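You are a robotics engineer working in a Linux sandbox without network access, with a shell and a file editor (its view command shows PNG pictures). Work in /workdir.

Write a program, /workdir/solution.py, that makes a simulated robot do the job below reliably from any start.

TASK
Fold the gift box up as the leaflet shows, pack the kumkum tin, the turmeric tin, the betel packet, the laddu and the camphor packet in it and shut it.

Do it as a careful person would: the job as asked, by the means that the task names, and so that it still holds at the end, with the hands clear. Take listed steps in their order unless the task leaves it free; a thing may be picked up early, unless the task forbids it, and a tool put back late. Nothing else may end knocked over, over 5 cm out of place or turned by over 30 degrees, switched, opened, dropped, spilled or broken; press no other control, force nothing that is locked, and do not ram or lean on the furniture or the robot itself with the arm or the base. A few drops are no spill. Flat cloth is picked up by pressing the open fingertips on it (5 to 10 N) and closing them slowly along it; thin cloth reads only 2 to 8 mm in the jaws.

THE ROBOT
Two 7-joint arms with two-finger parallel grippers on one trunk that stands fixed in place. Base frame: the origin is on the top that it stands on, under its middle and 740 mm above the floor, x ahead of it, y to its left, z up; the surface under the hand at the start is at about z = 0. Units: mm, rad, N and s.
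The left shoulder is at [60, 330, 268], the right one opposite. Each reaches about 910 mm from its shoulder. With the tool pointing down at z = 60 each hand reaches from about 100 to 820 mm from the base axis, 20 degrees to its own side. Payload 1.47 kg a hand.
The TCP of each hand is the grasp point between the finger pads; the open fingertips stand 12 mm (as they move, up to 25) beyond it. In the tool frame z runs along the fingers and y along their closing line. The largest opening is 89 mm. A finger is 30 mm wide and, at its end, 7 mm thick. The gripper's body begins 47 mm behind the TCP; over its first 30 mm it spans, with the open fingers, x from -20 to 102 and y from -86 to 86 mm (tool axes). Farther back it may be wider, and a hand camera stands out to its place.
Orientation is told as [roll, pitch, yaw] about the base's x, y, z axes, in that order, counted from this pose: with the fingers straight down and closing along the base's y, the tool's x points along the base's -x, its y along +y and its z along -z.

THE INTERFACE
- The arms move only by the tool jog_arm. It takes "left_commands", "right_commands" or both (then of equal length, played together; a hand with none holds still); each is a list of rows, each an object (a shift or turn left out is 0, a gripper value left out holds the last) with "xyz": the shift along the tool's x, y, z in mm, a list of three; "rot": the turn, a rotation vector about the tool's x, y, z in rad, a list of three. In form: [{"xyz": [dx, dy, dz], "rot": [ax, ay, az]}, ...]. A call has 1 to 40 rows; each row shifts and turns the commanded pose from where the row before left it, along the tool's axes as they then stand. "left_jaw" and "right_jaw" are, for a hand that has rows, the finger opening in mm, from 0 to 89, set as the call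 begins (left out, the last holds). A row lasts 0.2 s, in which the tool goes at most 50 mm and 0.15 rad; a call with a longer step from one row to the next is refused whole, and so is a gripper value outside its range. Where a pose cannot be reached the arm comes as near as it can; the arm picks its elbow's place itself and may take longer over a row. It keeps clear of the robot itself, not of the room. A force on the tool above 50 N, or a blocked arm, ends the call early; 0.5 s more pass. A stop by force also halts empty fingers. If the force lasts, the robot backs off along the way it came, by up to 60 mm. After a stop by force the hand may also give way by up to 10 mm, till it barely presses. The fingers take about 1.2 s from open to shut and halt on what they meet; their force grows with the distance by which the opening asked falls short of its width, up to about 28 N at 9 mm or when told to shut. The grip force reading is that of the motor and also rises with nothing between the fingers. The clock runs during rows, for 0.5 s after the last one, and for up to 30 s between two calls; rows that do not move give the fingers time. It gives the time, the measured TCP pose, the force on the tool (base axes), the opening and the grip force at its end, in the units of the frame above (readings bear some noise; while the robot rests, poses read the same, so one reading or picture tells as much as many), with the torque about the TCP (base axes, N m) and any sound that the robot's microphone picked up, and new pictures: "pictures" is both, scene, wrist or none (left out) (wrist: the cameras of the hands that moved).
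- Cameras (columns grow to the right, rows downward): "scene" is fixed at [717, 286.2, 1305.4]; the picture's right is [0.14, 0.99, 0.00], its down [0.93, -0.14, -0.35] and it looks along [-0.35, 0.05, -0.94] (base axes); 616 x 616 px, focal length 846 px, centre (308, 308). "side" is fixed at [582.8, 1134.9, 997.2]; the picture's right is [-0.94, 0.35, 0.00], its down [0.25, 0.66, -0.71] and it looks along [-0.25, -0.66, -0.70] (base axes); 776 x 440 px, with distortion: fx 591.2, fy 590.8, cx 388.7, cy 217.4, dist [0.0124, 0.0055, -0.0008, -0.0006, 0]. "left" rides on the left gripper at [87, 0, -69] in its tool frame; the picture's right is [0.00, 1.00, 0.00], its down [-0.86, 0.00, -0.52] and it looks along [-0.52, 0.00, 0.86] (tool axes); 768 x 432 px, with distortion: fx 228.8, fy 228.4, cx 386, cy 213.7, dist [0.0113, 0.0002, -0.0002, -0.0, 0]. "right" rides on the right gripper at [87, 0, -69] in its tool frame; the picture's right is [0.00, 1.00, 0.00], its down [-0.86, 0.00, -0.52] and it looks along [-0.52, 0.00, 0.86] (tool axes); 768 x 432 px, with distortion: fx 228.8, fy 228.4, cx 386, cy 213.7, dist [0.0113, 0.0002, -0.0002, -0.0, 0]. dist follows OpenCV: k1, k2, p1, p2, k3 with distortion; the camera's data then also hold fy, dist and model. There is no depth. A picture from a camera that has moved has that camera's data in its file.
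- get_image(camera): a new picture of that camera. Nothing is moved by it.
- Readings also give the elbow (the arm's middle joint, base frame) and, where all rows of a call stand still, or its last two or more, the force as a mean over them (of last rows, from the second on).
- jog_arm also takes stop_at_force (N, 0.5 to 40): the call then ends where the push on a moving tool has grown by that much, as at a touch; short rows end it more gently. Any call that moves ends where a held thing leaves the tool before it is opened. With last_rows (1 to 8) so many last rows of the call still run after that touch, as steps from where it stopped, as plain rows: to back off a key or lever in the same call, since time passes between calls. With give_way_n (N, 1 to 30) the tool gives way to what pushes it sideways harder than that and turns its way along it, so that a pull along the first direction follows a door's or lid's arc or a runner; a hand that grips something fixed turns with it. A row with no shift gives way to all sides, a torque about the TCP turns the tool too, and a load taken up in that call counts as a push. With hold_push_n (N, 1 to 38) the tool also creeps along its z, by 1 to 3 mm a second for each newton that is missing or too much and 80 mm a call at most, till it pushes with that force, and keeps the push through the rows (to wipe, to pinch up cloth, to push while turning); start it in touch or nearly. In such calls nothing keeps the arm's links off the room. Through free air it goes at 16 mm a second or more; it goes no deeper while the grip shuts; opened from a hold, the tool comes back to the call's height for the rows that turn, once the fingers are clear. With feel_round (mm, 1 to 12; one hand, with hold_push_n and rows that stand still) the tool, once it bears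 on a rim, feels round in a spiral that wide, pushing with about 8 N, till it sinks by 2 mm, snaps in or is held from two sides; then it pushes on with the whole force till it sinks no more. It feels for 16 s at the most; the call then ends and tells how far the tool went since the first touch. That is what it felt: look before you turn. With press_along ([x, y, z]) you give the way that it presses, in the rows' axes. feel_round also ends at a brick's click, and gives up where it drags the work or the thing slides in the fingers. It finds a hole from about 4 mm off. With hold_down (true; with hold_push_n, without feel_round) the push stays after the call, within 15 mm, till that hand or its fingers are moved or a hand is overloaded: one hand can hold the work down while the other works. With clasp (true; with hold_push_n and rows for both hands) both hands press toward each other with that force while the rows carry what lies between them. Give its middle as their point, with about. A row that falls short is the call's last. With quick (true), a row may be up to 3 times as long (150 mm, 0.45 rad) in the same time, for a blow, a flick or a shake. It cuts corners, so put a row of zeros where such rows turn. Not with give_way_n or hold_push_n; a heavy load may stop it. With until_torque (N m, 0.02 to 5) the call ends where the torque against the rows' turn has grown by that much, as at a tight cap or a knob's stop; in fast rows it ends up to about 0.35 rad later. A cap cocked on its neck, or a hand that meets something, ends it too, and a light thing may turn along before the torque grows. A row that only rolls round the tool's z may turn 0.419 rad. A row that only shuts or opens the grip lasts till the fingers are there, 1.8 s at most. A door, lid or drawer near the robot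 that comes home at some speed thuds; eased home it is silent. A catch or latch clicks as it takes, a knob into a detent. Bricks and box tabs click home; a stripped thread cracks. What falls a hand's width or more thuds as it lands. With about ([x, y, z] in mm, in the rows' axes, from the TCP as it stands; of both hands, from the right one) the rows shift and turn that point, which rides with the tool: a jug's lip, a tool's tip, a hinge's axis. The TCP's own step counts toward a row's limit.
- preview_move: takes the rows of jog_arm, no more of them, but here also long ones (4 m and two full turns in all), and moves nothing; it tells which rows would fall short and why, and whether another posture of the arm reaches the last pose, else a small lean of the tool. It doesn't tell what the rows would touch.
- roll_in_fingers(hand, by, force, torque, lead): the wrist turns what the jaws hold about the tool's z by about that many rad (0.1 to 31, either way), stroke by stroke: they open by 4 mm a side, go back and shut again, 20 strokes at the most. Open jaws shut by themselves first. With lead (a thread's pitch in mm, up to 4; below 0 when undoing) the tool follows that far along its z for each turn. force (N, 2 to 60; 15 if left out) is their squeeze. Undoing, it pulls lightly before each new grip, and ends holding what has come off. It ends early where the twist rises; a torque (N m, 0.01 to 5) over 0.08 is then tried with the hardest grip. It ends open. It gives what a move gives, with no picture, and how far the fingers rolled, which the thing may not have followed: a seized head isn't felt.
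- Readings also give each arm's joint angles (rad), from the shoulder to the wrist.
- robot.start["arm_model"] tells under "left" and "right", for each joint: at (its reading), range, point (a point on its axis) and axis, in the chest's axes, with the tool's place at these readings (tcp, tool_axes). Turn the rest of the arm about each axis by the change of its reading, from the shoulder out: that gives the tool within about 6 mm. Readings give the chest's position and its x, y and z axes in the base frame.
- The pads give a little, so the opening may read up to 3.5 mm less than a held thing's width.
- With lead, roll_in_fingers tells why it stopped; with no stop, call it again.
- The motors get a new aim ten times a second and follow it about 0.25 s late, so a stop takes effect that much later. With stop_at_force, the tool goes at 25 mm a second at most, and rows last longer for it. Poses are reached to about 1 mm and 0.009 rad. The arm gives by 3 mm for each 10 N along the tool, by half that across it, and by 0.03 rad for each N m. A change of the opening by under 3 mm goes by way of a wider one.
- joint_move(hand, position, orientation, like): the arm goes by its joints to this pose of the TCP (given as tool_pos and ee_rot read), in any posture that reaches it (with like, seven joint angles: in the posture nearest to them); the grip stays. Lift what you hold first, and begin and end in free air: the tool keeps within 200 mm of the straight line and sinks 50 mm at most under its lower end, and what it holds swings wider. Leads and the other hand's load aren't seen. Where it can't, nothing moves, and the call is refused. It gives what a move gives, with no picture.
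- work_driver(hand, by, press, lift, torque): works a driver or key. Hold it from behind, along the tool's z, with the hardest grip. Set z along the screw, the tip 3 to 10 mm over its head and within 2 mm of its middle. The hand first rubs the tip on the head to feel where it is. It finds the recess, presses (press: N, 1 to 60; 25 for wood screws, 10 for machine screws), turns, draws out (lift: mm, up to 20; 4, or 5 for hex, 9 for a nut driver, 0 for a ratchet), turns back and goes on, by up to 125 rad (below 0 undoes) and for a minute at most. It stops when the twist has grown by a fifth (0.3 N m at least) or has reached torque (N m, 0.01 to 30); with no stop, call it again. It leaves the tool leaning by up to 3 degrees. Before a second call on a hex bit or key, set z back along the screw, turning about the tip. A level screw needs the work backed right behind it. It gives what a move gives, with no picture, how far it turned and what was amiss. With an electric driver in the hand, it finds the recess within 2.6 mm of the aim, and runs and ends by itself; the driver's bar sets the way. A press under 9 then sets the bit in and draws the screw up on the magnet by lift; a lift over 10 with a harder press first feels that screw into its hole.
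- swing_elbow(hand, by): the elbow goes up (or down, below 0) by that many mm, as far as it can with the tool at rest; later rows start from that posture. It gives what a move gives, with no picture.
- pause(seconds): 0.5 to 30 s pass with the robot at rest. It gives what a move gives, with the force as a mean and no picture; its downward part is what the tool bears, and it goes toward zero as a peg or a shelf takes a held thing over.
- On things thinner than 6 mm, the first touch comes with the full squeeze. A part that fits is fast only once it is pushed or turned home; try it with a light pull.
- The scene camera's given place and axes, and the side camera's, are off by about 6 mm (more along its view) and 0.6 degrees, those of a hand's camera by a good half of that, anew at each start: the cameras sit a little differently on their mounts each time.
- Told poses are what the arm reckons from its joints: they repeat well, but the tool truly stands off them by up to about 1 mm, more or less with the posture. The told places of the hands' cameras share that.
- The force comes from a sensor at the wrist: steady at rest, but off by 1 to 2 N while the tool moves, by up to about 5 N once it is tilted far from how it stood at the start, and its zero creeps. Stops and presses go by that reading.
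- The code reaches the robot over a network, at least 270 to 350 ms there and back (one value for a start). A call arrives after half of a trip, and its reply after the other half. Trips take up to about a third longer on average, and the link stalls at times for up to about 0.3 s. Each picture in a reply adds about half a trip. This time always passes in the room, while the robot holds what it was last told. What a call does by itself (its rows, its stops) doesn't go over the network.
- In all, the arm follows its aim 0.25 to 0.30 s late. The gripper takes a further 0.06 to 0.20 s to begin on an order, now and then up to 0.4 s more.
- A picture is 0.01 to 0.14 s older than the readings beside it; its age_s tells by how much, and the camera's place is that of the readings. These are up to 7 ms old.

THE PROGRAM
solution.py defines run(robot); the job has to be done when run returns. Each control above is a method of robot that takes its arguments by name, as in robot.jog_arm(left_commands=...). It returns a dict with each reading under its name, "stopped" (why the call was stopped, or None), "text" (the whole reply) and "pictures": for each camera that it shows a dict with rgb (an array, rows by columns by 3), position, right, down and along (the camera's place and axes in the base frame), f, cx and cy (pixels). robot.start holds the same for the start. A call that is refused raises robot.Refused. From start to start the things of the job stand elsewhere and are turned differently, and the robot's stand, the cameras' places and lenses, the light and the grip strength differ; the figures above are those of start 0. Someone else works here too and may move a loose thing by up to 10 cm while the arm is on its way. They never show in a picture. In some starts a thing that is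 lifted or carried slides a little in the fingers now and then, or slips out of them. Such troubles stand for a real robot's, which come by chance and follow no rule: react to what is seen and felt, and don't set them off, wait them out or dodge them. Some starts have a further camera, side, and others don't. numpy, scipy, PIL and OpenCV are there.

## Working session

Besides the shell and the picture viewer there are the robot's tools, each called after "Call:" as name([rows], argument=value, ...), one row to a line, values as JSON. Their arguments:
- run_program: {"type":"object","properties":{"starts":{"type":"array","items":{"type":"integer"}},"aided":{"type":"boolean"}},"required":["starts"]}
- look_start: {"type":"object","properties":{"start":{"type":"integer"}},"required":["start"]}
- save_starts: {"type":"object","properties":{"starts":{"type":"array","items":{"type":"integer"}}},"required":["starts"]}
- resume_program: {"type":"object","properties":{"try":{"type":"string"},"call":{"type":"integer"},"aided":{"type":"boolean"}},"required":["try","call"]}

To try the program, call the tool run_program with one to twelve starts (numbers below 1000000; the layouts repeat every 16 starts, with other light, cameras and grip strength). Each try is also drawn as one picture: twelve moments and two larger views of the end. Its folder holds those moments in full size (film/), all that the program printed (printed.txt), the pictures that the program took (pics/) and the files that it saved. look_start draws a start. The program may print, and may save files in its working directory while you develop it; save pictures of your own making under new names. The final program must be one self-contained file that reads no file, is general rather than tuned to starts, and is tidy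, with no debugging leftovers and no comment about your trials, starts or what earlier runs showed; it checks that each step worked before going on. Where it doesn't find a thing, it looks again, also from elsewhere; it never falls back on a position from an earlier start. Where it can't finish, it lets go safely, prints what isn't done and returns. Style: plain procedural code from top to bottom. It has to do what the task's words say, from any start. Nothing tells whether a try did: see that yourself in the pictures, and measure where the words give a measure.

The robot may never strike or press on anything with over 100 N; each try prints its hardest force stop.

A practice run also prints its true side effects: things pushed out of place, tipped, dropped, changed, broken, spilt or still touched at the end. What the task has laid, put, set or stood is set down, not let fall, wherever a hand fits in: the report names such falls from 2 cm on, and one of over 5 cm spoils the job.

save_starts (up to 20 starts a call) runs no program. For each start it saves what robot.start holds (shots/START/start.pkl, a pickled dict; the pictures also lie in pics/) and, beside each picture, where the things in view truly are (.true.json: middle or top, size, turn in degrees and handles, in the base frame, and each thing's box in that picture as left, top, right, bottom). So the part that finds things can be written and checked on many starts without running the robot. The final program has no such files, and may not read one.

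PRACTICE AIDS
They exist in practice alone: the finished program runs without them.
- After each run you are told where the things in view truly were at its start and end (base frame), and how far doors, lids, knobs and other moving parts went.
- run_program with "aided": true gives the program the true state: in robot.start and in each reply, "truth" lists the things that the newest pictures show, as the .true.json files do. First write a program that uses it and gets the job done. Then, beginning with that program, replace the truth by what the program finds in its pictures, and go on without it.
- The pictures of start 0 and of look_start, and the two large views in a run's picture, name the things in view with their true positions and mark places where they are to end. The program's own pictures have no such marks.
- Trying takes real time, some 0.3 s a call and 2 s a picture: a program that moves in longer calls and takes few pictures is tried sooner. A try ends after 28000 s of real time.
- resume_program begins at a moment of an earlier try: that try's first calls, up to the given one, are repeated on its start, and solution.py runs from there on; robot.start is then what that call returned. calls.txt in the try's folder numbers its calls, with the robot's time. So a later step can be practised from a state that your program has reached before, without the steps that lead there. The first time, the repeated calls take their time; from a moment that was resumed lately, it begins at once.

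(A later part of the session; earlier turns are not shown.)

```bash
cd /workdir; ls; ls dev; wc -l dev/*.py | tail -1; cat dev/lib0.py
```

```text
dev
pics
runs
shots
solution.py
start0
common.py
e1.py
e10.py
e11.py
e12.py
e13.py
e14.py
e15.py
e16.py
e17.py
e18.py
e19.py
e2.py
e20.py
e21.py
e22.py
e23.py
e24.py
e25.py
e26.py
e27.py
e28.py
e29.py
e3.py
e30.py
e31.py
e32.py
e33.py
e34.py
e35.py
e36.py
e37.py
e38.py
e39.py
e4.py
e40.py
e41.py
e42.py
e43.py
e44.py
e45.py
e46.py
e47.py
e48.py
e49.py
e5.py
e6.py
e7.py
e8.py
e9.py
kin.py
lib0.py
lib1.py
lib2.py
mont.py
 1386 total
import numpy as np, cv2, json, time
from scipy.spatial.transform import Rotation as Rot
np.set_printoptions(precision=1,suppress=True,linewidth=200)
DOWN=np.diag([-1.,1,-1])
S={}
def A(*v): return np.array(v,float)
def unit(v): v=np.asarray(v,float); return v/np.linalg.norm(v)
def rv(v): return Rot.from_rotvec(v).as_matrix()
def rz(a): return rv([0,0,a])
def ori(e): return Rot.from_euler('xyz',e).as_matrix()@DOWN
def eul(R): return Rot.from_matrix(R@DOWN).as_euler('xyz')
def frame(z,x):
    z=unit(z); x=np.asarray(x,float); x=unit(x-z*(x@z)); return np.stack([x,np.cross(z,x),z],1)
def meas(h): r=S['r']; return A(*r[h+'_tool_pos']),ori(r[h+'_ee_rot'])
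def init(robot):
    S['robot']=robot; S['r']=robot.start; S['T']={}; S['n']=0
    for h in('left','right'): S[h]=meas(h)
    note(robot.start)
def note(r):
    S['r']=r
    t=r.get('truth')
    if t:
        if isinstance(t,dict): t=t['things']
        S['seen']=[x['name'] for x in t]
        for x in t: S['T'][x['name']]=x
    return r
def boxpose():
    g=S['T']['gift box']; return A(g['centre'][0],g['centre'][1],0),rz(np.radians(g['yaw']))
def angles():
    g=S['T']['gift box']
    return f"box {g['centre']} yaw {g['yaw']} tilt {g['tilt']} | "+' '.join(f"{''.join(w[0] for w in n.split()[2:])}={S['T'][n]['now']:.0f}" for n in sorted(S['seen']) if 'now' in S['T'][n])
def rows_to(h,poses,step=45,turn=0.14):
    p,R=S[h]; rows=[]
    for q,Q in poses:
        w=Rot.from_matrix(R.T@Q).as_rotvec()
        n=max(1,int(np.ceil(max(np.linalg.norm(q-p)/step,np.linalg.norm(w)/turn)-1e-6)))
        d=(q-p)/n
        for k in range(n):
            rows.append({'xyz':(R.T@d).tolist(),'rot':(w/n).tolist()}); R=R@rv(w/n)
        p=q; R=Q
    return rows,(p,R)
def go(h,poses,jaw=None,step=45,turn=0.14,pics='none',still=0,quiet=False,**kw):
    rows,end=rows_to(h,poses,step,turn)
    rows+= [{'xyz':[0,0,0]}]*still
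    while rows:
        part,rows=rows[:40],rows[40:]
        a={h+'_commands':part,**kw}
        if jaw is not None: a[h+'_jaw']=jaw
        if not rows and pics!='none': a['pictures']=pics
        r=note(S['robot'].jog_arm(**a)); S['n']+=1
        if r['stopped']: break
    S[h]=meas(h) if (r['stopped'] or 'hold_push_n' in kw) else end
    if not r['stopped'] and np.linalg.norm(meas(h)[0]-S[h][0])>5+0.8*np.linalg.norm(r[h+'_contact_force']):
        print('SHORT',meas(h)[0]-S[h][0],[l for l in r['text'].split('\n') if not l.startswith(('left_','right_','chest','time'))],r[h+'_joint angles']); raise SystemExit
    if not quiet:
        m,M=meas(h)
        print(S['n'],h,'t',r['time_s'],'err',m-end[0],'rerr %.3f'%np.linalg.norm(Rot.from_matrix(M.T@end[1]).as_rotvec()),'pos',m,'F',r[h+'_contact_force'],'w',r[h+'_grip_width'],'stop',(r['stopped'] or '')[:50],[l for l in r['text'].split('\n') if 'sound' in l or 'heard' in l])
    return r
def jm(h,p,R,like=None):
    a=dict(hand=h,position=list(map(float,p)),orientation=eul(R).tolist())
    if like is not None: a['like']=like
    r=note(S['robot'].joint_move(**a)); S[h]=(np.array(p,float),R); S['n']+=1
    print(S['n'],'jm',h,r['time_s'],meas(h)[0]-p,r[h+'_joint angles'],r['stopped'])
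    return r
def snap(*cams):
    seen=[]
    for c in cams:
        r=note(S['robot'].get_image(camera=c)); S['n']+=1; seen+=S.get('seen',[])
    S['seen']=list(set(seen))
    if S['T']: print(S['n'],'  ',angles())
    return r
def tip(w): return 12.1+np.sqrt(55**2-(w/2-8.9)**2)-41.9
EZ=A(0,0,1)
BASE={'left':A(60,330,0),'right':A(60,-330,0)}
def wrap(a): return (a+np.pi)%(2*np.pi)-np.pi
def lean(u,v,l): return frame(np.sin(l)*u-np.cos(l)*EZ,v)
def split(h,p,R):
    z=R[:,2]; ax=np.cross(-EZ,z); t=ax/(np.linalg.norm(ax)+1e-12)*np.arccos(np.clip(-z[2],-1,1))
    x=rv(-t)@R[:,0]; d=p-247*z-BASE[h]
    return t,wrap(np.arctan2(x[1],x[0])-np.arctan2(d[1],d[0]))
def join(h,p,t,psi):
    z=rv(t)@-EZ; d=p-247*z-BASE[h]; a=psi+np.arctan2(d[1],d[0])
    return rv(t)@frame(-EZ,A(np.cos(a),np.sin(a),0))
def sweep(h,a,b):
    t0,s0=split(h,*a); t1,s1=split(h,*b)
    n=int(np.ceil(max(np.linalg.norm(b[0]-a[0])/45,(abs(s1-s0)+np.linalg.norm(t1-t0))/0.11,1)))
    out=[]
    for k in np.arange(1,n+1)/n:
        p=a[0]+k*(b[0]-a[0]); out.append((p,join(h,p,t0+k*(t1-t0),s0+k*(s1-s0))))
    return out
def travel(h,p,R,z=150,**kw):
    p0,R0=S[h]; a=(A(p0[0],p0[1],max(p0[2],z)),R0); b=(A(p[0],p[1],max(p[2],z)),R)
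    return go(h,[a]+sweep(h,a,b)+[(p,R)],step=49,turn=0.148,**kw)
class Hinge:
    def __init__(s,h,o,u,v,name): s.h,s.o,s.u,s.v,s.name=h,o,u,v,name
    def M(s,x,z,l,w):
        R=lean(s.u,s.v,np.radians(l)); return s.o+s.u*x+EZ*z-tip(w)*R[:,2],R
    def P(s,x,z,l,w,k=7):
        p,R=s.M(x,z,l,w); l=np.radians(l)
        return p+(w/2+k)*(np.cos(l)*s.u+np.sin(l)*EZ),R
    def rep(s,t):
        h,u,o=s.h,s.u,s.o
        r=S['r']; m,M=meas(h); w=r[h+'_grip_width']; n=M[:,1]*np.sign(M[:,1]@u)
        k=m+tip(w)*M[:,2]-o; F=A(*r[h+'_contact_force']); g=S['T'].get('gift box',{})
        print(S['n'],t,'tipmid %.1f %.1f'%(k@u,k[2]),'lean %.1f'%np.degrees(np.arcsin(n[2])),'w',w,'gf',r[h+'_gripper_force'],'F %.1f %.1f'%(F@u,F[2]),'M %.2f'%(A(*r[h+'_moment'])@np.cross(u,EZ)),(r['stopped'] or '')[14:60],g.get('centre'),g.get('tilt'),[S['T'].get('gift box '+q,{}).get('now') for q in s.name.split(',')],[l for l in r['text'].split('\n') if 'sound' in l or 'heard' in l])
    def do(s,t,poses,**kw):
        kw.setdefault('pics','wrist'); r=go(s.h,poses,quiet=True,**kw); s.rep(t); return r
    def w(s): return S['r'][s.h+'_grip_width']
def about(pose,o,axis,a):
    Q=rv(axis*np.radians(a)); return o+Q@(pose[0]-o),Q@pose[1]
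```

```bash
cd /workdir; cat dev/lib1.py
```

```text
PARK={'left':(A(330,480,300),rz(2.6)@DOWN),'right':(A(250,-600,300),rz(1.5)@DOWN)}
def psi_ok(h,pose): return abs(split(h,*pose)[1])
def hinge(h,pt,out,name):
    c,B=boxpose(); u=B@A(*out,0); o=c+B@A(*pt,0); v=np.cross(EZ,u)
    if v@(o-BASE[h])<0: v=-v
    return Hinge(h,o,u,v,name)
def raise_panel(H,L,top=40,hold=20,pics='none'):
    h=H.h; ax=np.cross(H.u,EZ); x0=L+5-96
    travel(h,*H.P(x0,14,0.3,89),jaw=89,quiet=True,z=120)
    H.do('press',[H.P(x0,-5,0.3,89)],still=1,step=10,pics=pics)
    H.do('pinch',[H.P(x0,-5,0.3,84)],jaw=73,still=2,pics=pics)
    H.do('tilt',[H.P(x0+1,-6,8,80),H.P(x0+2,-6,16,78)],turn=0.08,still=4,pics='wrist')
    H.do('free',[H.P(x0+2,8,12,89)],jaw=89,still=0,pics=pics)
    H.o=H.o-3*H.u
    w=L+10
    H.do('open',[H.M(L/2,18,3,w)],jaw=w,still=1,pics='wrist')
    H.do('press',[H.M(L/2,-5,0,w)],still=0,step=12,pics=pics)
    H.do('pinch',[H.M(L/2,-3,0,52)],jaw=0,still=2,pics=pics)
    H.do('lift',[H.M(L/2,L*0.3,0,12)],step=5,pics='wrist')
    m,M=meas(h); k=m+tip(H.w())*M[:,2]-H.o
    th=0.3
    for _ in range(20): th=np.arcsin(np.clip((k[2]+H.w()*np.tan(th)-3)/L,0,0.8))
    H.o=H.o+H.u*(k@H.u+H.w()/2-L*np.cos(th)); print('theta',np.degrees(th),H.o)
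    p0=S[h]
    H.do('lean',[about(p0,H.o+1.5*EZ,ax,l) for l in range(8,41,8)],turn=0.145,still=3,pics='wrist')
    H.do('open',[],jaw=70,still=2,pics=pics)
    H.do('free',[H.M(L*0.4,50,10,70),H.M(L*0.4,30,0,70),H.M(L*0.4,6,0,70)],pics='wrist')
    H.do('close',[H.M(L*0.4,10,0,70)],jaw=0,still=1,pics=pics)
    H.do('up',[H.M(L*0.3,18,0,3)],step=4,pics='wrist')
    m,M=meas(h); H.o=H.o+H.u*((m-H.o)@H.u); p0=H.M(0,17,0,3)
    H.do('over',[about(p0,H.o+1.5*EZ,ax,l) for l in np.linspace(0,top,6)],turn=0.145,still=hold,pics='wrist')
    H.do('back',[about(p0,H.o+1.5*EZ,ax,l) for l in np.linspace(top,0,6)],turn=0.145,pics=pics)
    H.do('open',[],jaw=40,still=1,pics=pics)
    H.do('up',[H.M(0,110,0,3)],pics='wrist')
def ear(h,sx,sy,top=155,pitch=2.0):
    c,B=boxpose(); name=('right' if sx>0 else 'left')+(' back' if sy>0 else ' front')+' ear'
    u=B@A(sx,0,0); e=B@A(0,sy,0); o=c+B@A(sx*101.6,sy*61,0); sg=sx*sy
    best=None
    for v in (e,-e):
        H=Hinge(h,o,u,v,name+','+name.split()[0]+' side')
        p,R=H.M(0,27,0,3); p0=(p+e*36,R)
        a=split(h,*p0)[1]; worst=max(abs(a),abs(a+sg*np.radians(top)))
        if best is None or worst<best[0]: best=(worst,H,p0)
    _,H,p0=best
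    travel(h,p0[0]+u*5+EZ*50,p0[1],jaw=40,quiet=True,z=120)
    H.do('down',[(p0[0]+u*5,p0[1])],pics='none')
    H.do('pinch',[p0],jaw=0,still=2,pics='none')
    path=[]
    for a in np.linspace(0,top,20):
        q=about(p0,o,EZ*sg,a)
        path.append(about(q,o,np.cross(e,EZ),pitch))
    H.do('roll',path,turn=0.148,still=15)
    H.do('back',[about(p0,o,EZ*sg,a) for a in np.linspace(top,90,9)],turn=0.148,pics='none')
    H.do('open',[],jaw=30,still=1,pics='none')
    H.do('up',[(S[h][0]+EZ*90,S[h][1])])
def shift(h,sx,c2,yaw2):
    c,B=boxpose(); B2=rz(np.radians(yaw2)); best=None
    for sv in (1,-1):
        H=Hinge(h,c+B@A(sx*101.6,0,0),B@A(sx,0,0),B@A(0,sv,0),'left side'); G=Hinge(h,c2+B2@A(sx*101.6,0,0),B2@A(sx,0,0),B2@A(0,sv,0),'left side')
        a=split(h,*H.M(0,20,0,3))[1]; b=split(h,*G.M(0,20,0,3))[1]
        worst=max(abs(a),abs(b))+10*(abs(a-b)>np.pi)
        if best is None or worst<best[0]: best=(worst,H,G)
    _,H,G=best
    travel(h,*H.M(5,20,0,3),jaw=44,quiet=True,z=120)
    H.do('pinch',[H.M(0,19,0,3)],jaw=0,still=2,pics='none')
    H.do('move',[H.M(0,24,0,3)]+sweep(h,H.M(0,24,0,3),G.M(0,24,0,3))+[G.M(0,19,0,3)],step=25,turn=0.1,pics='none')
    G.do('open',[],jaw=40,still=1,pics='none')
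    G.do('up',[G.M(0,110,0,3)])
def hold(h,pt,cam,N=20):
    c,B=boxpose(); R=frame(-EZ,B@A(*cam,0)); p=c+B@A(*pt,3+24.5)
    travel(h,p+EZ*6,R,jaw=0,quiet=True,z=140)
    go(h,[(p-EZ*8,R)],step=1,stop_at_force=3)
    go(h,[],still=12,hold_push_n=N,hold_down=True)
def front1(h,xw=57,L=109):
    c,B=boxpose(); H=Hinge(h,c+B@A(xw,-64,0),B@A(0,-1,0),B@A(np.sign(xw),0,0),'front wall,wall top,inner wall')
    w=40
    def Ap(x,z,l=0,w=w):
        p,R=H.M(x,z,l,w); l=np.radians(l); return p-w/2*(np.cos(l)*H.u+np.sin(l)*EZ),R
    travel(h,*Ap(L+6,8,-4.5),jaw=w,quiet=True,z=140)
    H.do('touch',[Ap(L+6,-6,-4.5)],step=1,stop_at_force=3,pics='none')
    m,M=meas(h); z0=(m-Ap(L+6,0,-4.5)[0])[2]; print('z0',z0)
    H.do('in',[Ap(L+6,z0+0.5,-4.5),Ap(L-4,z0+0.5,-4.5)],step=5,still=1)
    def Q(d):
        t=np.radians(d); pre=4*np.clip((70-d)/20,0,1)
        return Ap(L*np.cos(t)-pre+1.5*np.sin(t),z0+0.5+L*np.sin(t)-np.clip(d-45,0,45)/45*22,-4.5*max(0,1-d/20))
    for a,b in ((0,10),(10,25),(25,45),(45,70),(70,90)):
        H.do('th%d'%b,[Q(d) for d in np.arange(a+5,b+1,5)])
    def T(d,r=33):
        t=np.radians(d); return Ap(-3.5+r*np.cos(t)+3*np.sin(t),52.5+r*np.sin(t)-3*np.cos(t))
    for a,b in ((90,120),(120,150),(150,180)):
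        H.do('top%d'%b,[T(d) for d in np.arange(a+10,b+1,10)])
    return H
def pitch(h,sx,sy,ang=45,yp=38):
    c,B=boxpose(); e=B@A(0,sy,0)
    H=Hinge(h,c+B@A(sx*101.6,sy*yp,0),B@A(sx,0,0),-e,'front wall,back wall,left side,right side')
    print('psi',split(h,*H.M(0,20,0,3)))
    travel(h,*H.M(5,16,0,3),jaw=44,quiet=True,z=120)
    H.do('pinch',[H.M(0,14,0,3)],jaw=0,still=2,pics='none')
    p0=S[h]; o=c+e*64-EZ*0; ax=np.cross(EZ,e)
    for a in (10,20,30,40,ang):
        H.do('p%d'%a,[about(p0,o,ax,a)],turn=0.1,still=10*(a==ang))
    H.do('back',[about(p0,o,ax,a) for a in np.linspace(ang,0,7)],turn=0.148)
    H.do('open',[],jaw=40,still=1,pics='none')
    H.do('up',[H.M(0,110,0,3)])
def overbend(h,pt,out,name,top=57,zt=18):
    H=hinge(h,pt,out,name); ax=np.cross(H.u,EZ)
    travel(h,*H.M(5,zt+1,0,3),jaw=44,quiet=True,z=120)
    p0=H.M(0,zt,0,3)
    H.do('pinch',[p0],jaw=0,still=2,pics='none')
    H.do('over',[about(p0,H.o+1.5*EZ,ax,l) for l in np.linspace(0,top,8)],turn=0.145,still=20,pics='both')
    H.do('back',[about(p0,H.o+1.5*EZ,ax,l) for l in np.linspace(top,0,8)],turn=0.145,pics='none')
    H.do('open',[],jaw=40,still=1,pics='none')
    H.do('up',[H.M(0,110,0,3)])
def front2(h,xw=57,L=109,th0=24):
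    c,B=boxpose(); H=Hinge(h,c+B@A(xw,-64,0),B@A(0,-1,0),B@A(np.sign(xw),0,0),'front wall,wall top,inner wall,left front ear,right front ear,left side,right side')
    def K(x,z): return H.M(x+7,z,0,0)
    travel(h,*K(L+8,22),jaw=0,quiet=True,z=140)
    def Q(d):
        t=np.radians(d); return K(L*np.cos(t)+1.5*np.sin(t),1.5+L*np.sin(t)-24)
    H.do('at',[Q(th0)],step=2,stop_at_force=2)
    for a,b in ((25,90),):
        H.do('th%d'%b,[Q(d) for d in np.arange(a+5,b+1,5)])
    def T(d,r=32):
        t=np.radians(d); return K(-3.5*(d-90)/90+r*np.cos(t)+1.5*np.sin(t),52.5+3.5*np.sin(t)+r*np.sin(t)-1.5*np.cos(t))
    for a,b in ((90,120),(120,150),(150,180)):
        H.do('top%d'%b,[T(d) for d in np.arange(a+10,b+1,10)])
    return H
def hold2(h,pt,cam,N=24,w=89,ln=0):
    c,B=boxpose(); d=B@A(*cam,0); l=np.radians(ln); R=frame(-EZ*np.cos(l)-d*np.sin(l),d); p=c+B@A(*pt,3)-tip(w)*R[:,2]+EZ*15*np.sin(l)
    travel(h,p+EZ*6,R,jaw=w,quiet=True,z=140)
    go(h,[(p-EZ*8,R)],step=1,stop_at_force=3)
    for _ in range(4):
        f=S['r'][h+'_contact_force'][2]
        if f>N-3: return
        r=go(h,[(S[h][0]-EZ*min(6,(N-f)/2.5),R)],step=2,still=1)
        if r['stopped']: break
    raise SystemExit
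def front3(h,xw=57,L=109,th0=24):
    c,B=boxpose(); u=B@A(0,-1,0); H=Hinge(h,c+B@A(xw,-64,0),u,B@A(np.sign(xw),0,0),'front wall,wall top,inner wall,left front ear,right front ear,left side,right side')
    R=frame(-EZ,u)
    def K(x,z): return H.o+u*x+EZ*(z+24.4),R
    def do(t,poses,**kw):
        kw.setdefault('pics','wrist'); r=go(h,poses,quiet=True,**kw); m,M=meas(h); k=m+24.4*M[:,2]-H.o; F=A(*r[h+'_contact_force']); g=S['T']['gift box']
        print(S['n'],t,'tip %.1f %.1f'%(k@u,k[2]),'err',m-S[h][0],'F %.1f %.1f'%(F@u,F[2]),(r['stopped'] or '')[14:60],g['centre'],g['yaw'],[S['T'].get('gift box '+q,{}).get('now') for q in H.name.split(',')],[l for l in r['text'].split('\n') if 'sound' in l or 'heard' in l or 'click' in l])
    travel(h,*K(L+15+8,22),jaw=0,quiet=True,z=140)
    def Q(d):
        t=np.radians(d); return K(15+L*np.cos(t)+1.5*np.sin(t),1.5+L*np.sin(t)-24+8*(d-24)/66)
    do('at',[Q(th0)],step=2,stop_at_force=2)
    do('th90',[Q(d) for d in np.arange(30,91,5)])
    def T(d,r=39):
        t=np.radians(d); return K(15-7*(d-90)/90+r*np.cos(t)+1.5*np.sin(t),52.5+3.5*np.sin(t)+r*np.sin(t)-1.5*np.cos(t))
    for a,b in ((90,140),(140,180)):
        do('top%d'%b,[T(d) for d in np.arange(a+10,b+1,10)])
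    def U(d,r=30):
        t=np.radians(d); return K(-15-7-r*np.cos(t)-1.5*np.sin(t),52.5-r*np.sin(t)+1.5*np.cos(t))
    do('slide',[U(0)],step=6)
    for a,b in ((0,30),(30,60),(60,80),(80,90),(90,100)):
        do('in%d'%b,[U(d) for d in np.arange(a+10,b+1,10)],still=2*(b>80))
    do('off',[K(-40,25),K(-40,110)],step=20)
def front4(h,xw=60,L=109,th0=24):
    c,B=boxpose(); u=B@A(0,-1,0); H=Hinge(h,c+B@A(xw,-64,0),u,B@A(np.sign(xw),0,0),'front wall,wall top,inner wall,left front ear,right front ear,left side,right side')
    def K(x,z,l=0,side=1):
        p,R=H.M(x,z,l,0); l=np.radians(l); return p+side*7*(np.cos(l)*u+np.sin(l)*EZ),R
    def do(t,poses,**kw):
        kw.setdefault('pics','wrist'); r=go(h,poses,quiet=True,**kw); m,M=meas(h); k=m+24.4*M[:,2]-H.o; F=A(*r[h+'_contact_force']); g=S['T']['gift box']
        print(S['n'],t,'tip %.1f %.1f'%(k@u,k[2]),'err',m-S[h][0],'F %.1f %.1f'%(F@u,F[2]),(r['stopped'] or '')[14:60],g['centre'],g['yaw'],[S['T'].get('gift box '+q,{}).get('now') for q in H.name.split(',')],[l for l in r['text'].split('\n') if 'sound' in l or 'heard' in l or 'click' in l])
    travel(h,*K(L+12,22),jaw=0,quiet=True,z=140)
    def Q(d):
        t=np.radians(d); return K(L*np.cos(t)+1.5*np.sin(t),1.5+L*np.sin(t)-24+12*(d-24)/66)
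    do('at',[Q(th0)],step=2,stop_at_force=2)
    do('th90',[Q(d) for d in np.arange(30,91,5)])
    def T(d,r=39):
        t=np.radians(d); return K(-7*(d-90)/90+r*np.cos(t)+1.5*np.sin(t),52.5+3.5*np.sin(t)+r*np.sin(t)-1.5*np.cos(t))
    do('top170',[T(d) for d in np.arange(100,171,10)])
    return do,K
def flatten(h,pt,out,name,L=51.4,top=158,e=12,ln=44,g=11):
    H=hinge(h,pt,out,name); ax=np.cross(H.u,EZ); r=L-e
    travel(h,*H.M(3,r+1.5,0,3),jaw=36,quiet=True,z=120)
    p0=H.M(0,r+1.5,0,3)
    H.do('pinch',[p0],jaw=0,still=2,pics='none')
    H.do('over',[about(p0,H.o+1.5*EZ,ax,l) for l in np.linspace(0,ln,7)],turn=0.145)
    def U(d):
        t=np.radians(d); l=np.radians(ln); x=r*np.cos(t)+1.5*np.sin(t); z=1.5+r*np.sin(t)-1.5*np.cos(t)
        return H.M(x-g/2*np.cos(l),z-g/2*np.sin(l),ln,g)
    H.do('loose',[U(90+ln)],jaw=g,still=2)
    H.do('push',[U(d) for d in np.linspace(90+ln,top,5)],still=15)
    H.do('back',[U(d) for d in np.linspace(top,90+ln,3)]+[about(H.M(0,r+1.5,0,g),H.o+1.5*EZ,ax,l) for l in np.linspace(ln,0,7)],turn=0.145,pics='none')
    H.do('open',[],jaw=30,still=1,pics='none')
    H.do('up',[H.M(0,110,0,3)])
def front5(h,xw=0,L=106.5,th0=24):
    c,B=boxpose(); u=B@A(0,-1,0); o=c+B@A(xw,-64,0); names='front wall,wall top,inner wall,left front ear,right front ear,left side,right side'
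    def K(x,z,side=1,l=0):
        l=np.radians(l); R=frame(-EZ*np.cos(l)-u*np.sin(l),u); return o+u*x+EZ*z+side*15*R[:,0]-24.4*R[:,2],R
    def do(t,poses,**kw):
        kw.setdefault('pics','wrist'); r=go(h,poses,quiet=True,**kw); m,M=meas(h); k=m+24.4*M[:,2]-o; F=A(*r[h+'_contact_force']); g=S['T']['gift box']; a=[S['T'].get('gift box '+q,{}).get('now') if 'gift box '+q in S['seen'] else None for q in names.split(',')]
        print(S['n'],t,'tip %.1f %.1f'%(k@u,k[2]),'err',m-S[h][0],'F %.1f %.1f'%(F@u,F[2]),(r['stopped'] or '')[14:60],g['centre'],g['yaw'],a,[l for l in r['text'].split('\n') if 'sound' in l or 'heard' in l or 'click' in l])
    travel(h,*K(L+12,22),jaw=0,quiet=True,z=140)
    def Q(d):
        t=np.radians(d); return K(L*np.cos(t)+1.5*np.sin(t),1.5+L*np.sin(t)-24+14*(d-24)/66)
    do('at',[Q(th0)],step=2,stop_at_force=2,pics='none')
    do('th90',[Q(d) for d in np.arange(30,91,5)])
    def T(d):
        t=np.radians(d); r=np.interp(d,[90,130,145],[39,45,49]); over=np.interp(d,[145,170],[0,10])
        return K(-7*(d-90)/90+r*np.cos(t)+1.5*np.sin(t)-over,52.5+4.5*np.sin(t)+r*np.sin(t)-1.5*np.cos(t),1,np.interp(d,[120,170],[0,5]))
    do('top140',[T(d) for d in np.arange(100,141,10)])
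    do('top170',[T(d) for d in np.arange(150,171,10)])
    return do,K
def squeeze(h,xw=60):
    c,B=boxpose(); u=B@A(0,-1,0); H=Hinge(h,c+B@A(xw,-64,0),u,B@A(np.sign(xw),0,0),'front wall,wall top,inner wall,left front ear,right front ear,left side,right side')
    def O(x,z,w): return H.M(x-w/2,z,0,w)
    w=80
    travel(h,*O(44,20,w),jaw=w,quiet=True,z=125); H.rep('at')
    H.do('raise',[O(51*np.cos(t)+1.5,20+51*(np.sin(t)-np.sin(0.89)),w) for t in np.linspace(0.89,np.pi/2,7)],step=8)
    H.do('w64',[O(1.5,31,64)],jaw=64,still=1,step=5)
    H.do('w52',[O(1.5,31,57)],jaw=52,still=2,step=5)
    H.do('down',[O(1.5,21,55)],jaw=49,still=1,step=4)
    H.do('down',[O(1.5,12,50)],jaw=44,still=1,step=4)
    H.do('down',[O(1.5,7,40)],jaw=34,still=1,step=4)
    H.do('down',[O(1.5,7,28)],jaw=22,still=1,step=4)
    H.do('shut',[O(1.5,7,12)],jaw=0,still=6,step=4)
    print(S['r']['text'])
    return H,O
def squeeze(h,xw=60):
    c,B=boxpose(); u=B@A(0,-1,0); H=Hinge(h,c+B@A(xw,-64,0),u,B@A(np.sign(xw),0,0),'front wall,wall top,inner wall,left front ear,right front ear,left side,right side')
    def O(x,z,w,l=0): a=np.radians(l); return H.M(x-w/2*np.cos(a),z-w/2*np.sin(a),l,w)
    w=80
    travel(h,*O(44,29,w),jaw=w,quiet=True,z=125)
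    H.do('raise',[O(51*np.cos(t)+1.5,29+51*(np.sin(t)-np.sin(0.89)),w) for t in np.linspace(0.89,np.pi/2,7)],step=8)
    H.do('lean',[O(1.5,40,w,l) for l in (-8,-16,-24,-32,-35)])
    H.do('w44',[O(1.5,40,60,-35),O(1.5,41,44,-35)],jaw=44,still=2,step=8)
    H.do('a0',[O(1.5,42,44,-27),O(1.5,42,44,-20)])
    H.do('a20',[O(3,38,44,-17),O(4,34,44,-14)])
    H.do('a40',[O(7,31,44,-9),O(11,29,44,-4)])
    H.do('a55',[O(17,25,44,0)],step=4)
    H.do('w26',[O(5,22,26,0)],jaw=26,step=3,still=1)
    H.do('low',[O(3,9,26,0)],step=4,still=1)
    H.do('shut',[O(1.5,8,12)],jaw=0,still=6,step=4)
    return H,O
def move(h,c2,yaw2):
    c,B=boxpose(); B2=rz(np.radians(yaw2)); best=None
    for sv in (1,-1):
        H=Hinge(h,c+B@A(0,-60.5,0),B@A(0,-1,0),B@A(sv,0,0),'front wall'); G=Hinge(h,c2+B2@A(0,-60.5,0),B2@A(0,-1,0),B2@A(sv,0,0),'front wall')
        a=split(h,*H.M(0,20,0,3))[1]; b=split(h,*G.M(0,20,0,3))[1]
        worst=max(abs(a),abs(b))+10*(abs(a-b)>np.pi)
        if best is None or worst<best[0]: best=(worst,H,G)
    _,H,G=best
    travel(h,*H.M(0,20,0,10),jaw=40,quiet=True,z=120)
    H.do('pinch',[],jaw=0,still=2,pics='none')
    H.do('move',[H.M(0,23,0,10)]+sweep(h,H.M(0,23,0,10),G.M(0,23,0,10))+[G.M(0,20,0,10)],step=25,turn=0.1,pics='none')
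    G.do('open',[],jaw=40,still=1,pics='none')
    G.do('up',[G.M(0,110,0,3)])
def stage1(H,L,jaw,zs,ls):
    h=H.h; x0=L+5-89
    def I(x,z,l,w): return H.P(x,z,l,w,0)
    travel(h,*I(x0,11,0,89),jaw=89,quiet=True,z=120)
    H.do('touch',[I(x0,-6,0,89)],step=1,stop_at_force=3,pics='none')
    z0=(meas(h)[0]-I(x0,0,0,89)[0])[2]; print('z0',z0)
    H.do('press',[I(x0,z0-3,0,89)],still=1,pics='none')
    H.do('pinch',[I(x0+3,z0-6,0,80)],jaw=jaw,still=4,pics='wrist')
    for z,l in zip(zs,ls):
        H.do('tilt',[I(x0+6,z0+z,l,74)],turn=0.08,still=1,pics='wrist')
    H.do('free',[I(x0+2,12,12,89)],jaw=89,still=0,pics='wrist')
def stage23(H,L,top,hold=5,pics='none'):
    h=H.h; ax=np.cross(H.u,EZ); w=L+10
    H.do('open',[H.M(L/2,18,3,w)],jaw=w,still=1,pics='wrist')
    H.do('press',[H.M(L/2,-3,0,w)],still=0,step=12,pics=pics)
    H.do('pinch',[H.M(L/2,-3,0,52)],jaw=0,still=2,pics=pics)
    H.do('lift',[H.M(L/2,L*0.3,0,12)],step=5,pics='wrist')
    m,M=meas(h); k=m+tip(H.w())*M[:,2]-H.o
    th=0.3
    for _ in range(20): th=np.arcsin(np.clip((k[2]+H.w()*np.tan(th)-3)/L,0,0.8))
    H.o=H.o+H.u*(k@H.u+H.w()/2-L*np.cos(th)); print('theta',np.degrees(th),H.o)
    p0=S[h]
    H.do('lean',[about(p0,H.o+1.5*EZ,ax,l) for l in range(8,41,8)],turn=0.145,still=3,pics='wrist')
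    H.do('open',[],jaw=70,still=2,pics=pics)
    H.do('free',[H.M(L*0.4,50,10,70),H.M(L*0.4,30,0,70),H.M(L*0.4,6,0,70)],pics='wrist')
    H.do('close',[H.M(L*0.4,10,0,70)],jaw=0,still=1,pics=pics)
    H.do('up',[H.M(L*0.3,18,0,3)],step=4,pics='wrist')
    m,M=meas(h); H.o=H.o+H.u*((m-H.o)@H.u); p0=H.M(0,17,0,3)
    H.do('over',[about(p0,H.o+1.5*EZ,ax,l) for l in np.linspace(0,top,6)],turn=0.145,still=hold,pics='wrist')
    H.do('back',[about(p0,H.o+1.5*EZ,ax,l) for l in np.linspace(top,0,6)],turn=0.145,pics=pics)
    H.do('open',[],jaw=40,still=1,pics=pics)
    H.do('up',[H.M(0,110,0,3)],pics='wrist')
```

```bash
cd /workdir; cat dev/lib2.py dev/kin.py
```

```text
def sweep(h,a,b):
    t0,s0=split(h,*a); t1,s1=split(h,*b)
    j=S['r'][h+'_joint angles'][6]*(1 if h=='left' else -1); s0=j+wrap(s0-j)
    def pol(p): d=p-BASE[h]; return A(np.hypot(d[0],d[1]),np.arctan2(d[1],d[0]),p[2])
    c0,c1=pol(a[0]),pol(b[0]); d=c1-c0
    n=int(np.ceil(max(np.linalg.norm([d[0],d[1]*max(c0[0],c1[0]),d[2]])/45,(abs(s1-s0+d[1])+np.linalg.norm(t1-t0))/0.13,1)))
    out=[]
    for k in np.arange(1,n+1)/n:
        c=c0+k*d; p=BASE[h]+A(c[0]*np.cos(c[1]),c[0]*np.sin(c[1]),c[2]); out.append((p,join(h,p,t0+k*(t1-t0),s0+k*(s1-s0))))
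    return out
class Box:
    def __init__(s,c=None,yaw=None):
        s.c,s.B=boxpose() if c is None else (c,rz(np.radians(yaw)))
    def __call__(s,k,cam,w=0,d=(0,0,-1)):
        R=s.B@frame(d,cam); return s.c+s.B@A(*k)-tip(w)*R[:,2],R
    def turn(s,pose,pt,axis,a): return about(pose,s.c+s.B@A(*pt),s.B@A(*axis),a)
    def do(s,h,t,poses,**kw):
        r=go(h,poses,quiet=True,**kw); s.rep(h,t); return r
    def rep(s,h,t):
        r=S['r']; m,M=meas(h); w=r[h+'_grip_width']; k=s.B.T@(m+tip(w)*M[:,2]-s.c)
        print(S['n'],h[0],t,'t',r['time_s'],'tip',k,'F',s.B.T@A(*r[h+'_contact_force']),'w',w,(r['stopped'] or '')[14:70],[l for l in r['text'].split('\n') if 'heard' in l], angles() if r.get('pictures') else '')
def bez(sx): return 'right' if sx>0 else 'left'
def wing(h,b,sx,top=150,yl=64,z=120):
    H=A(sx*97,yl,z)
    def Q(d):
        t=np.radians(d); e=A(sx*np.cos(t),-np.sin(t),0); n=A(sx*np.sin(t),np.cos(t),0)
        if d<=90: return b(H+30*e+8.5*n,e)
        return b(H+np.interp(d,[90,125],[15,33])*e+1.5*n+A(sx*7,-15,0),(0,-1,0))
    p=Q(0); p=(p[0]+b.B@A(4,16,0)*1,p[1])
    travel(h,*p,jaw=0,z=290,quiet=True); b.rep(h,'behind')
    b.do(h,'w90',[Q(d) for d in np.linspace(0,90,12)],turn=0.149,pics='both')
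    b.do(h,'wtop',[Q(d) for d in np.linspace(100,top,6)],still=8,pics='both')
    b.do(h,'off',[Q(120),b(H+A(sx*15,-65,0),(0,-1,0)),b(H+A(sx*30,-70,130),(0,-1,0))],pics='both')
SIDE={'left':1,'right':-1}
def posture(h,p,R):
    p=np.asarray(p,float); R=np.asarray(R,float); z=R[...,2]; c=p-247*z-BASE[h]-268*EZ
    def nrm(v): return v/(np.linalg.norm(v,axis=-1,keepdims=True)+1e-9)
    def dot(a,b): return (a*b).sum(-1)
    f=nrm(c*A(1,1,0)); m=f
    for _ in range(8):
        m=nrm(m+nrm(f-dot(f,z)[...,None]*z)); w=c-76*m
        az=np.arctan2(w[...,1],w[...,0]); r=np.hypot(w[...,0],w[...,1]); d=np.hypot(r,w[...,2]); el=np.arctan2(w[...,2],r)
        up=el+np.arccos(np.clip((297.7**2+d*d-351.2**2)/(2*297.7*d),-1,1))
        fo=el-np.arccos(np.clip((351.2**2+d*d-297.7**2)/(2*351.2*d),-1,1))-0.2225
        e=np.stack([np.cos(az),np.sin(az),0*az],-1); f=e*np.cos(fo)[...,None]+EZ*np.sin(fo)[...,None]
    j2=np.pi/2-up-0.1773; j4=np.pi/2-fo-j2
    n=np.cross(EZ,e); a6=np.cross(m,z); s=SIDE[h]
    j5=np.arctan2(dot(np.cross(n,a6),-f),dot(n,a6)); j6=np.arctan2(dot(f,m),dot(f,z)); j7=np.arctan2(dot(np.cross(m,R[...,0]),-z),dot(m,R[...,0]))
    return np.stack([-s*az,j2,0*az,j4,s*j5,j6,s*j7],-1),d
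def J(h): return A(*S['r'][h+'_joint angles'])
def jmp(h,p,R):
    q,_=posture(h,p,R); t=S['r']['time_s']
    r=note(S['robot'].joint_move(hand=h,position=list(map(float,p)),orientation=eul(R).tolist(),like=q.tolist())); S[h]=(np.array(p,float),R); S['n']+=1
    if r['stopped'] or S.get('v'): print(S['n'],'jm',h,'dt %.1f'%(r['time_s']-t),meas(h)[0]-p,np.degrees(q),np.degrees(J(h)),r['stopped'])
def travel(h,p,R,z=150,jaw=None,quiet=True,**kw):
    p0,R0=S[h]
    if p0[2]<z-1 or jaw is not None: go(h,[(A(p0[0],p0[1],max(p0[2],z)),R0)],quiet=True,jaw=jaw,still=1*(p0[2]>=z-1))
    jmp(h,A(p[0],p[1],max(p[2],z)),R)
    if p[2]<z: return go(h,[(p,R)],quiet=True,**kw)
def wing(h,b,sx,top=157,yl=64,z=122,mode=0):
    H=A(sx*97,yl,z)
    if mode==0: cam,d,hx,hy=(0,-1,0),(-sx*np.sin(0.28),0,-np.cos(0.28)),7,15
    else: cam,d,hx,hy=(sx,0,0),(0,np.sin(0.4),-np.cos(0.4)),15,7
    def Q(a):
        t=np.radians(a); e=A(sx*np.cos(t),-np.sin(t),0); n=A(sx*np.sin(t),np.cos(t),0)
        off=A(sx*hx,hy*np.interp(a,[70,110],[1,-1]),0)
        r=np.interp(a,[0,60,90,125],[31,33,26,33])
        return b(H+r*e+1.5*n+off,cam,0,d)
    p=Q(0); p=(p[0]+b.B@A(sx*2,16,0)*1,p[1])
    travel(h,*p,jaw=0,z=290,quiet=True); b.rep(h,'behind')
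    b.do(h,'w90',[Q(a) for a in np.linspace(0,90,7)],turn=0.149)
    b.do(h,'wtop',[Q(a) for a in np.linspace(100,top,6)],still=8,pics='wrist')
    b.do(h,'off',[Q(120),b(H+A(sx*25,-65,0),cam,0,d),b(H+A(sx*40,-70,130),cam,0,d)],pics='both')
def closing(b,Ah,Bh):
    def sn(a): return np.sin(np.radians(a))
    def cs(a): return np.cos(np.radians(a))
    def K(y,z,l): return b((0,y+15*cs(l),z-15*sn(l)),(0,1,0),0,(0,-sn(l),-cs(l)))
    def Lid(lam,s): return K(64-s*cs(lam)+1.5*sn(lam),52.5+s*sn(lam)+1.5*cs(lam),min(20,lam-8))
    def Fa(y,z,l=0): return b((0,y-15*cs(l),z-15*sn(l)),(0,-1,0),0,(0,sn(l),-cs(l)))
    def lam():
        m,M=meas(Bh); k=b.B.T@(m+24.4*M[:,2]-15*M[:,0]-b.c); return np.degrees(np.arctan2(k[2]-54,64-k[1]))
    return sn,cs,K,Lid,Fa,lam
def wing(h,b,sx,tops=((165,15),),yl=64,z=122,mode=0):
    H=A(sx*97,yl,z)
    if mode==0: cam,d,hx,hy=(0,-1,0),(-sx*0.28,0.17,-0.95),7,15
    else: cam,d,hx,hy=(sx,0,0),(0,np.sin(0.6),-np.cos(0.6)),15,6
    def Q(a):
        t=np.radians(a); e=A(sx*np.cos(t),-np.sin(t),0); n=A(sx*np.sin(t),np.cos(t),0)
        off=A(sx*hx,hy*np.interp(a,[70,110],[1,-1]),0)
        r=np.interp(a,[0,60,90,125],[31,33,26,33])
        return b(H+r*e+1.5*n+off,cam,0,d)
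    p=Q(0); p=(p[0]+b.B@A(sx*2,16+10*mode,0)*1,p[1])
    travel(h,*p,jaw=0,z=290,quiet=True); b.rep(h,'behind')
    b.do(h,'w90',[Q(a) for a in np.linspace(0,90,7)],turn=0.149)
    for top,hold in tops:
        b.do(h,'wtop',[Q(a) for a in np.linspace(100,top,6)],still=hold,pics='wrist')
        b.do(h,'rel',[Q(120),b(H+A(sx*35,-45,0),cam,0,d)],still=3,pics='wrist')
    b.do(h,'off',[b(H+A(sx*40,-70,130),cam,0,d)])
```

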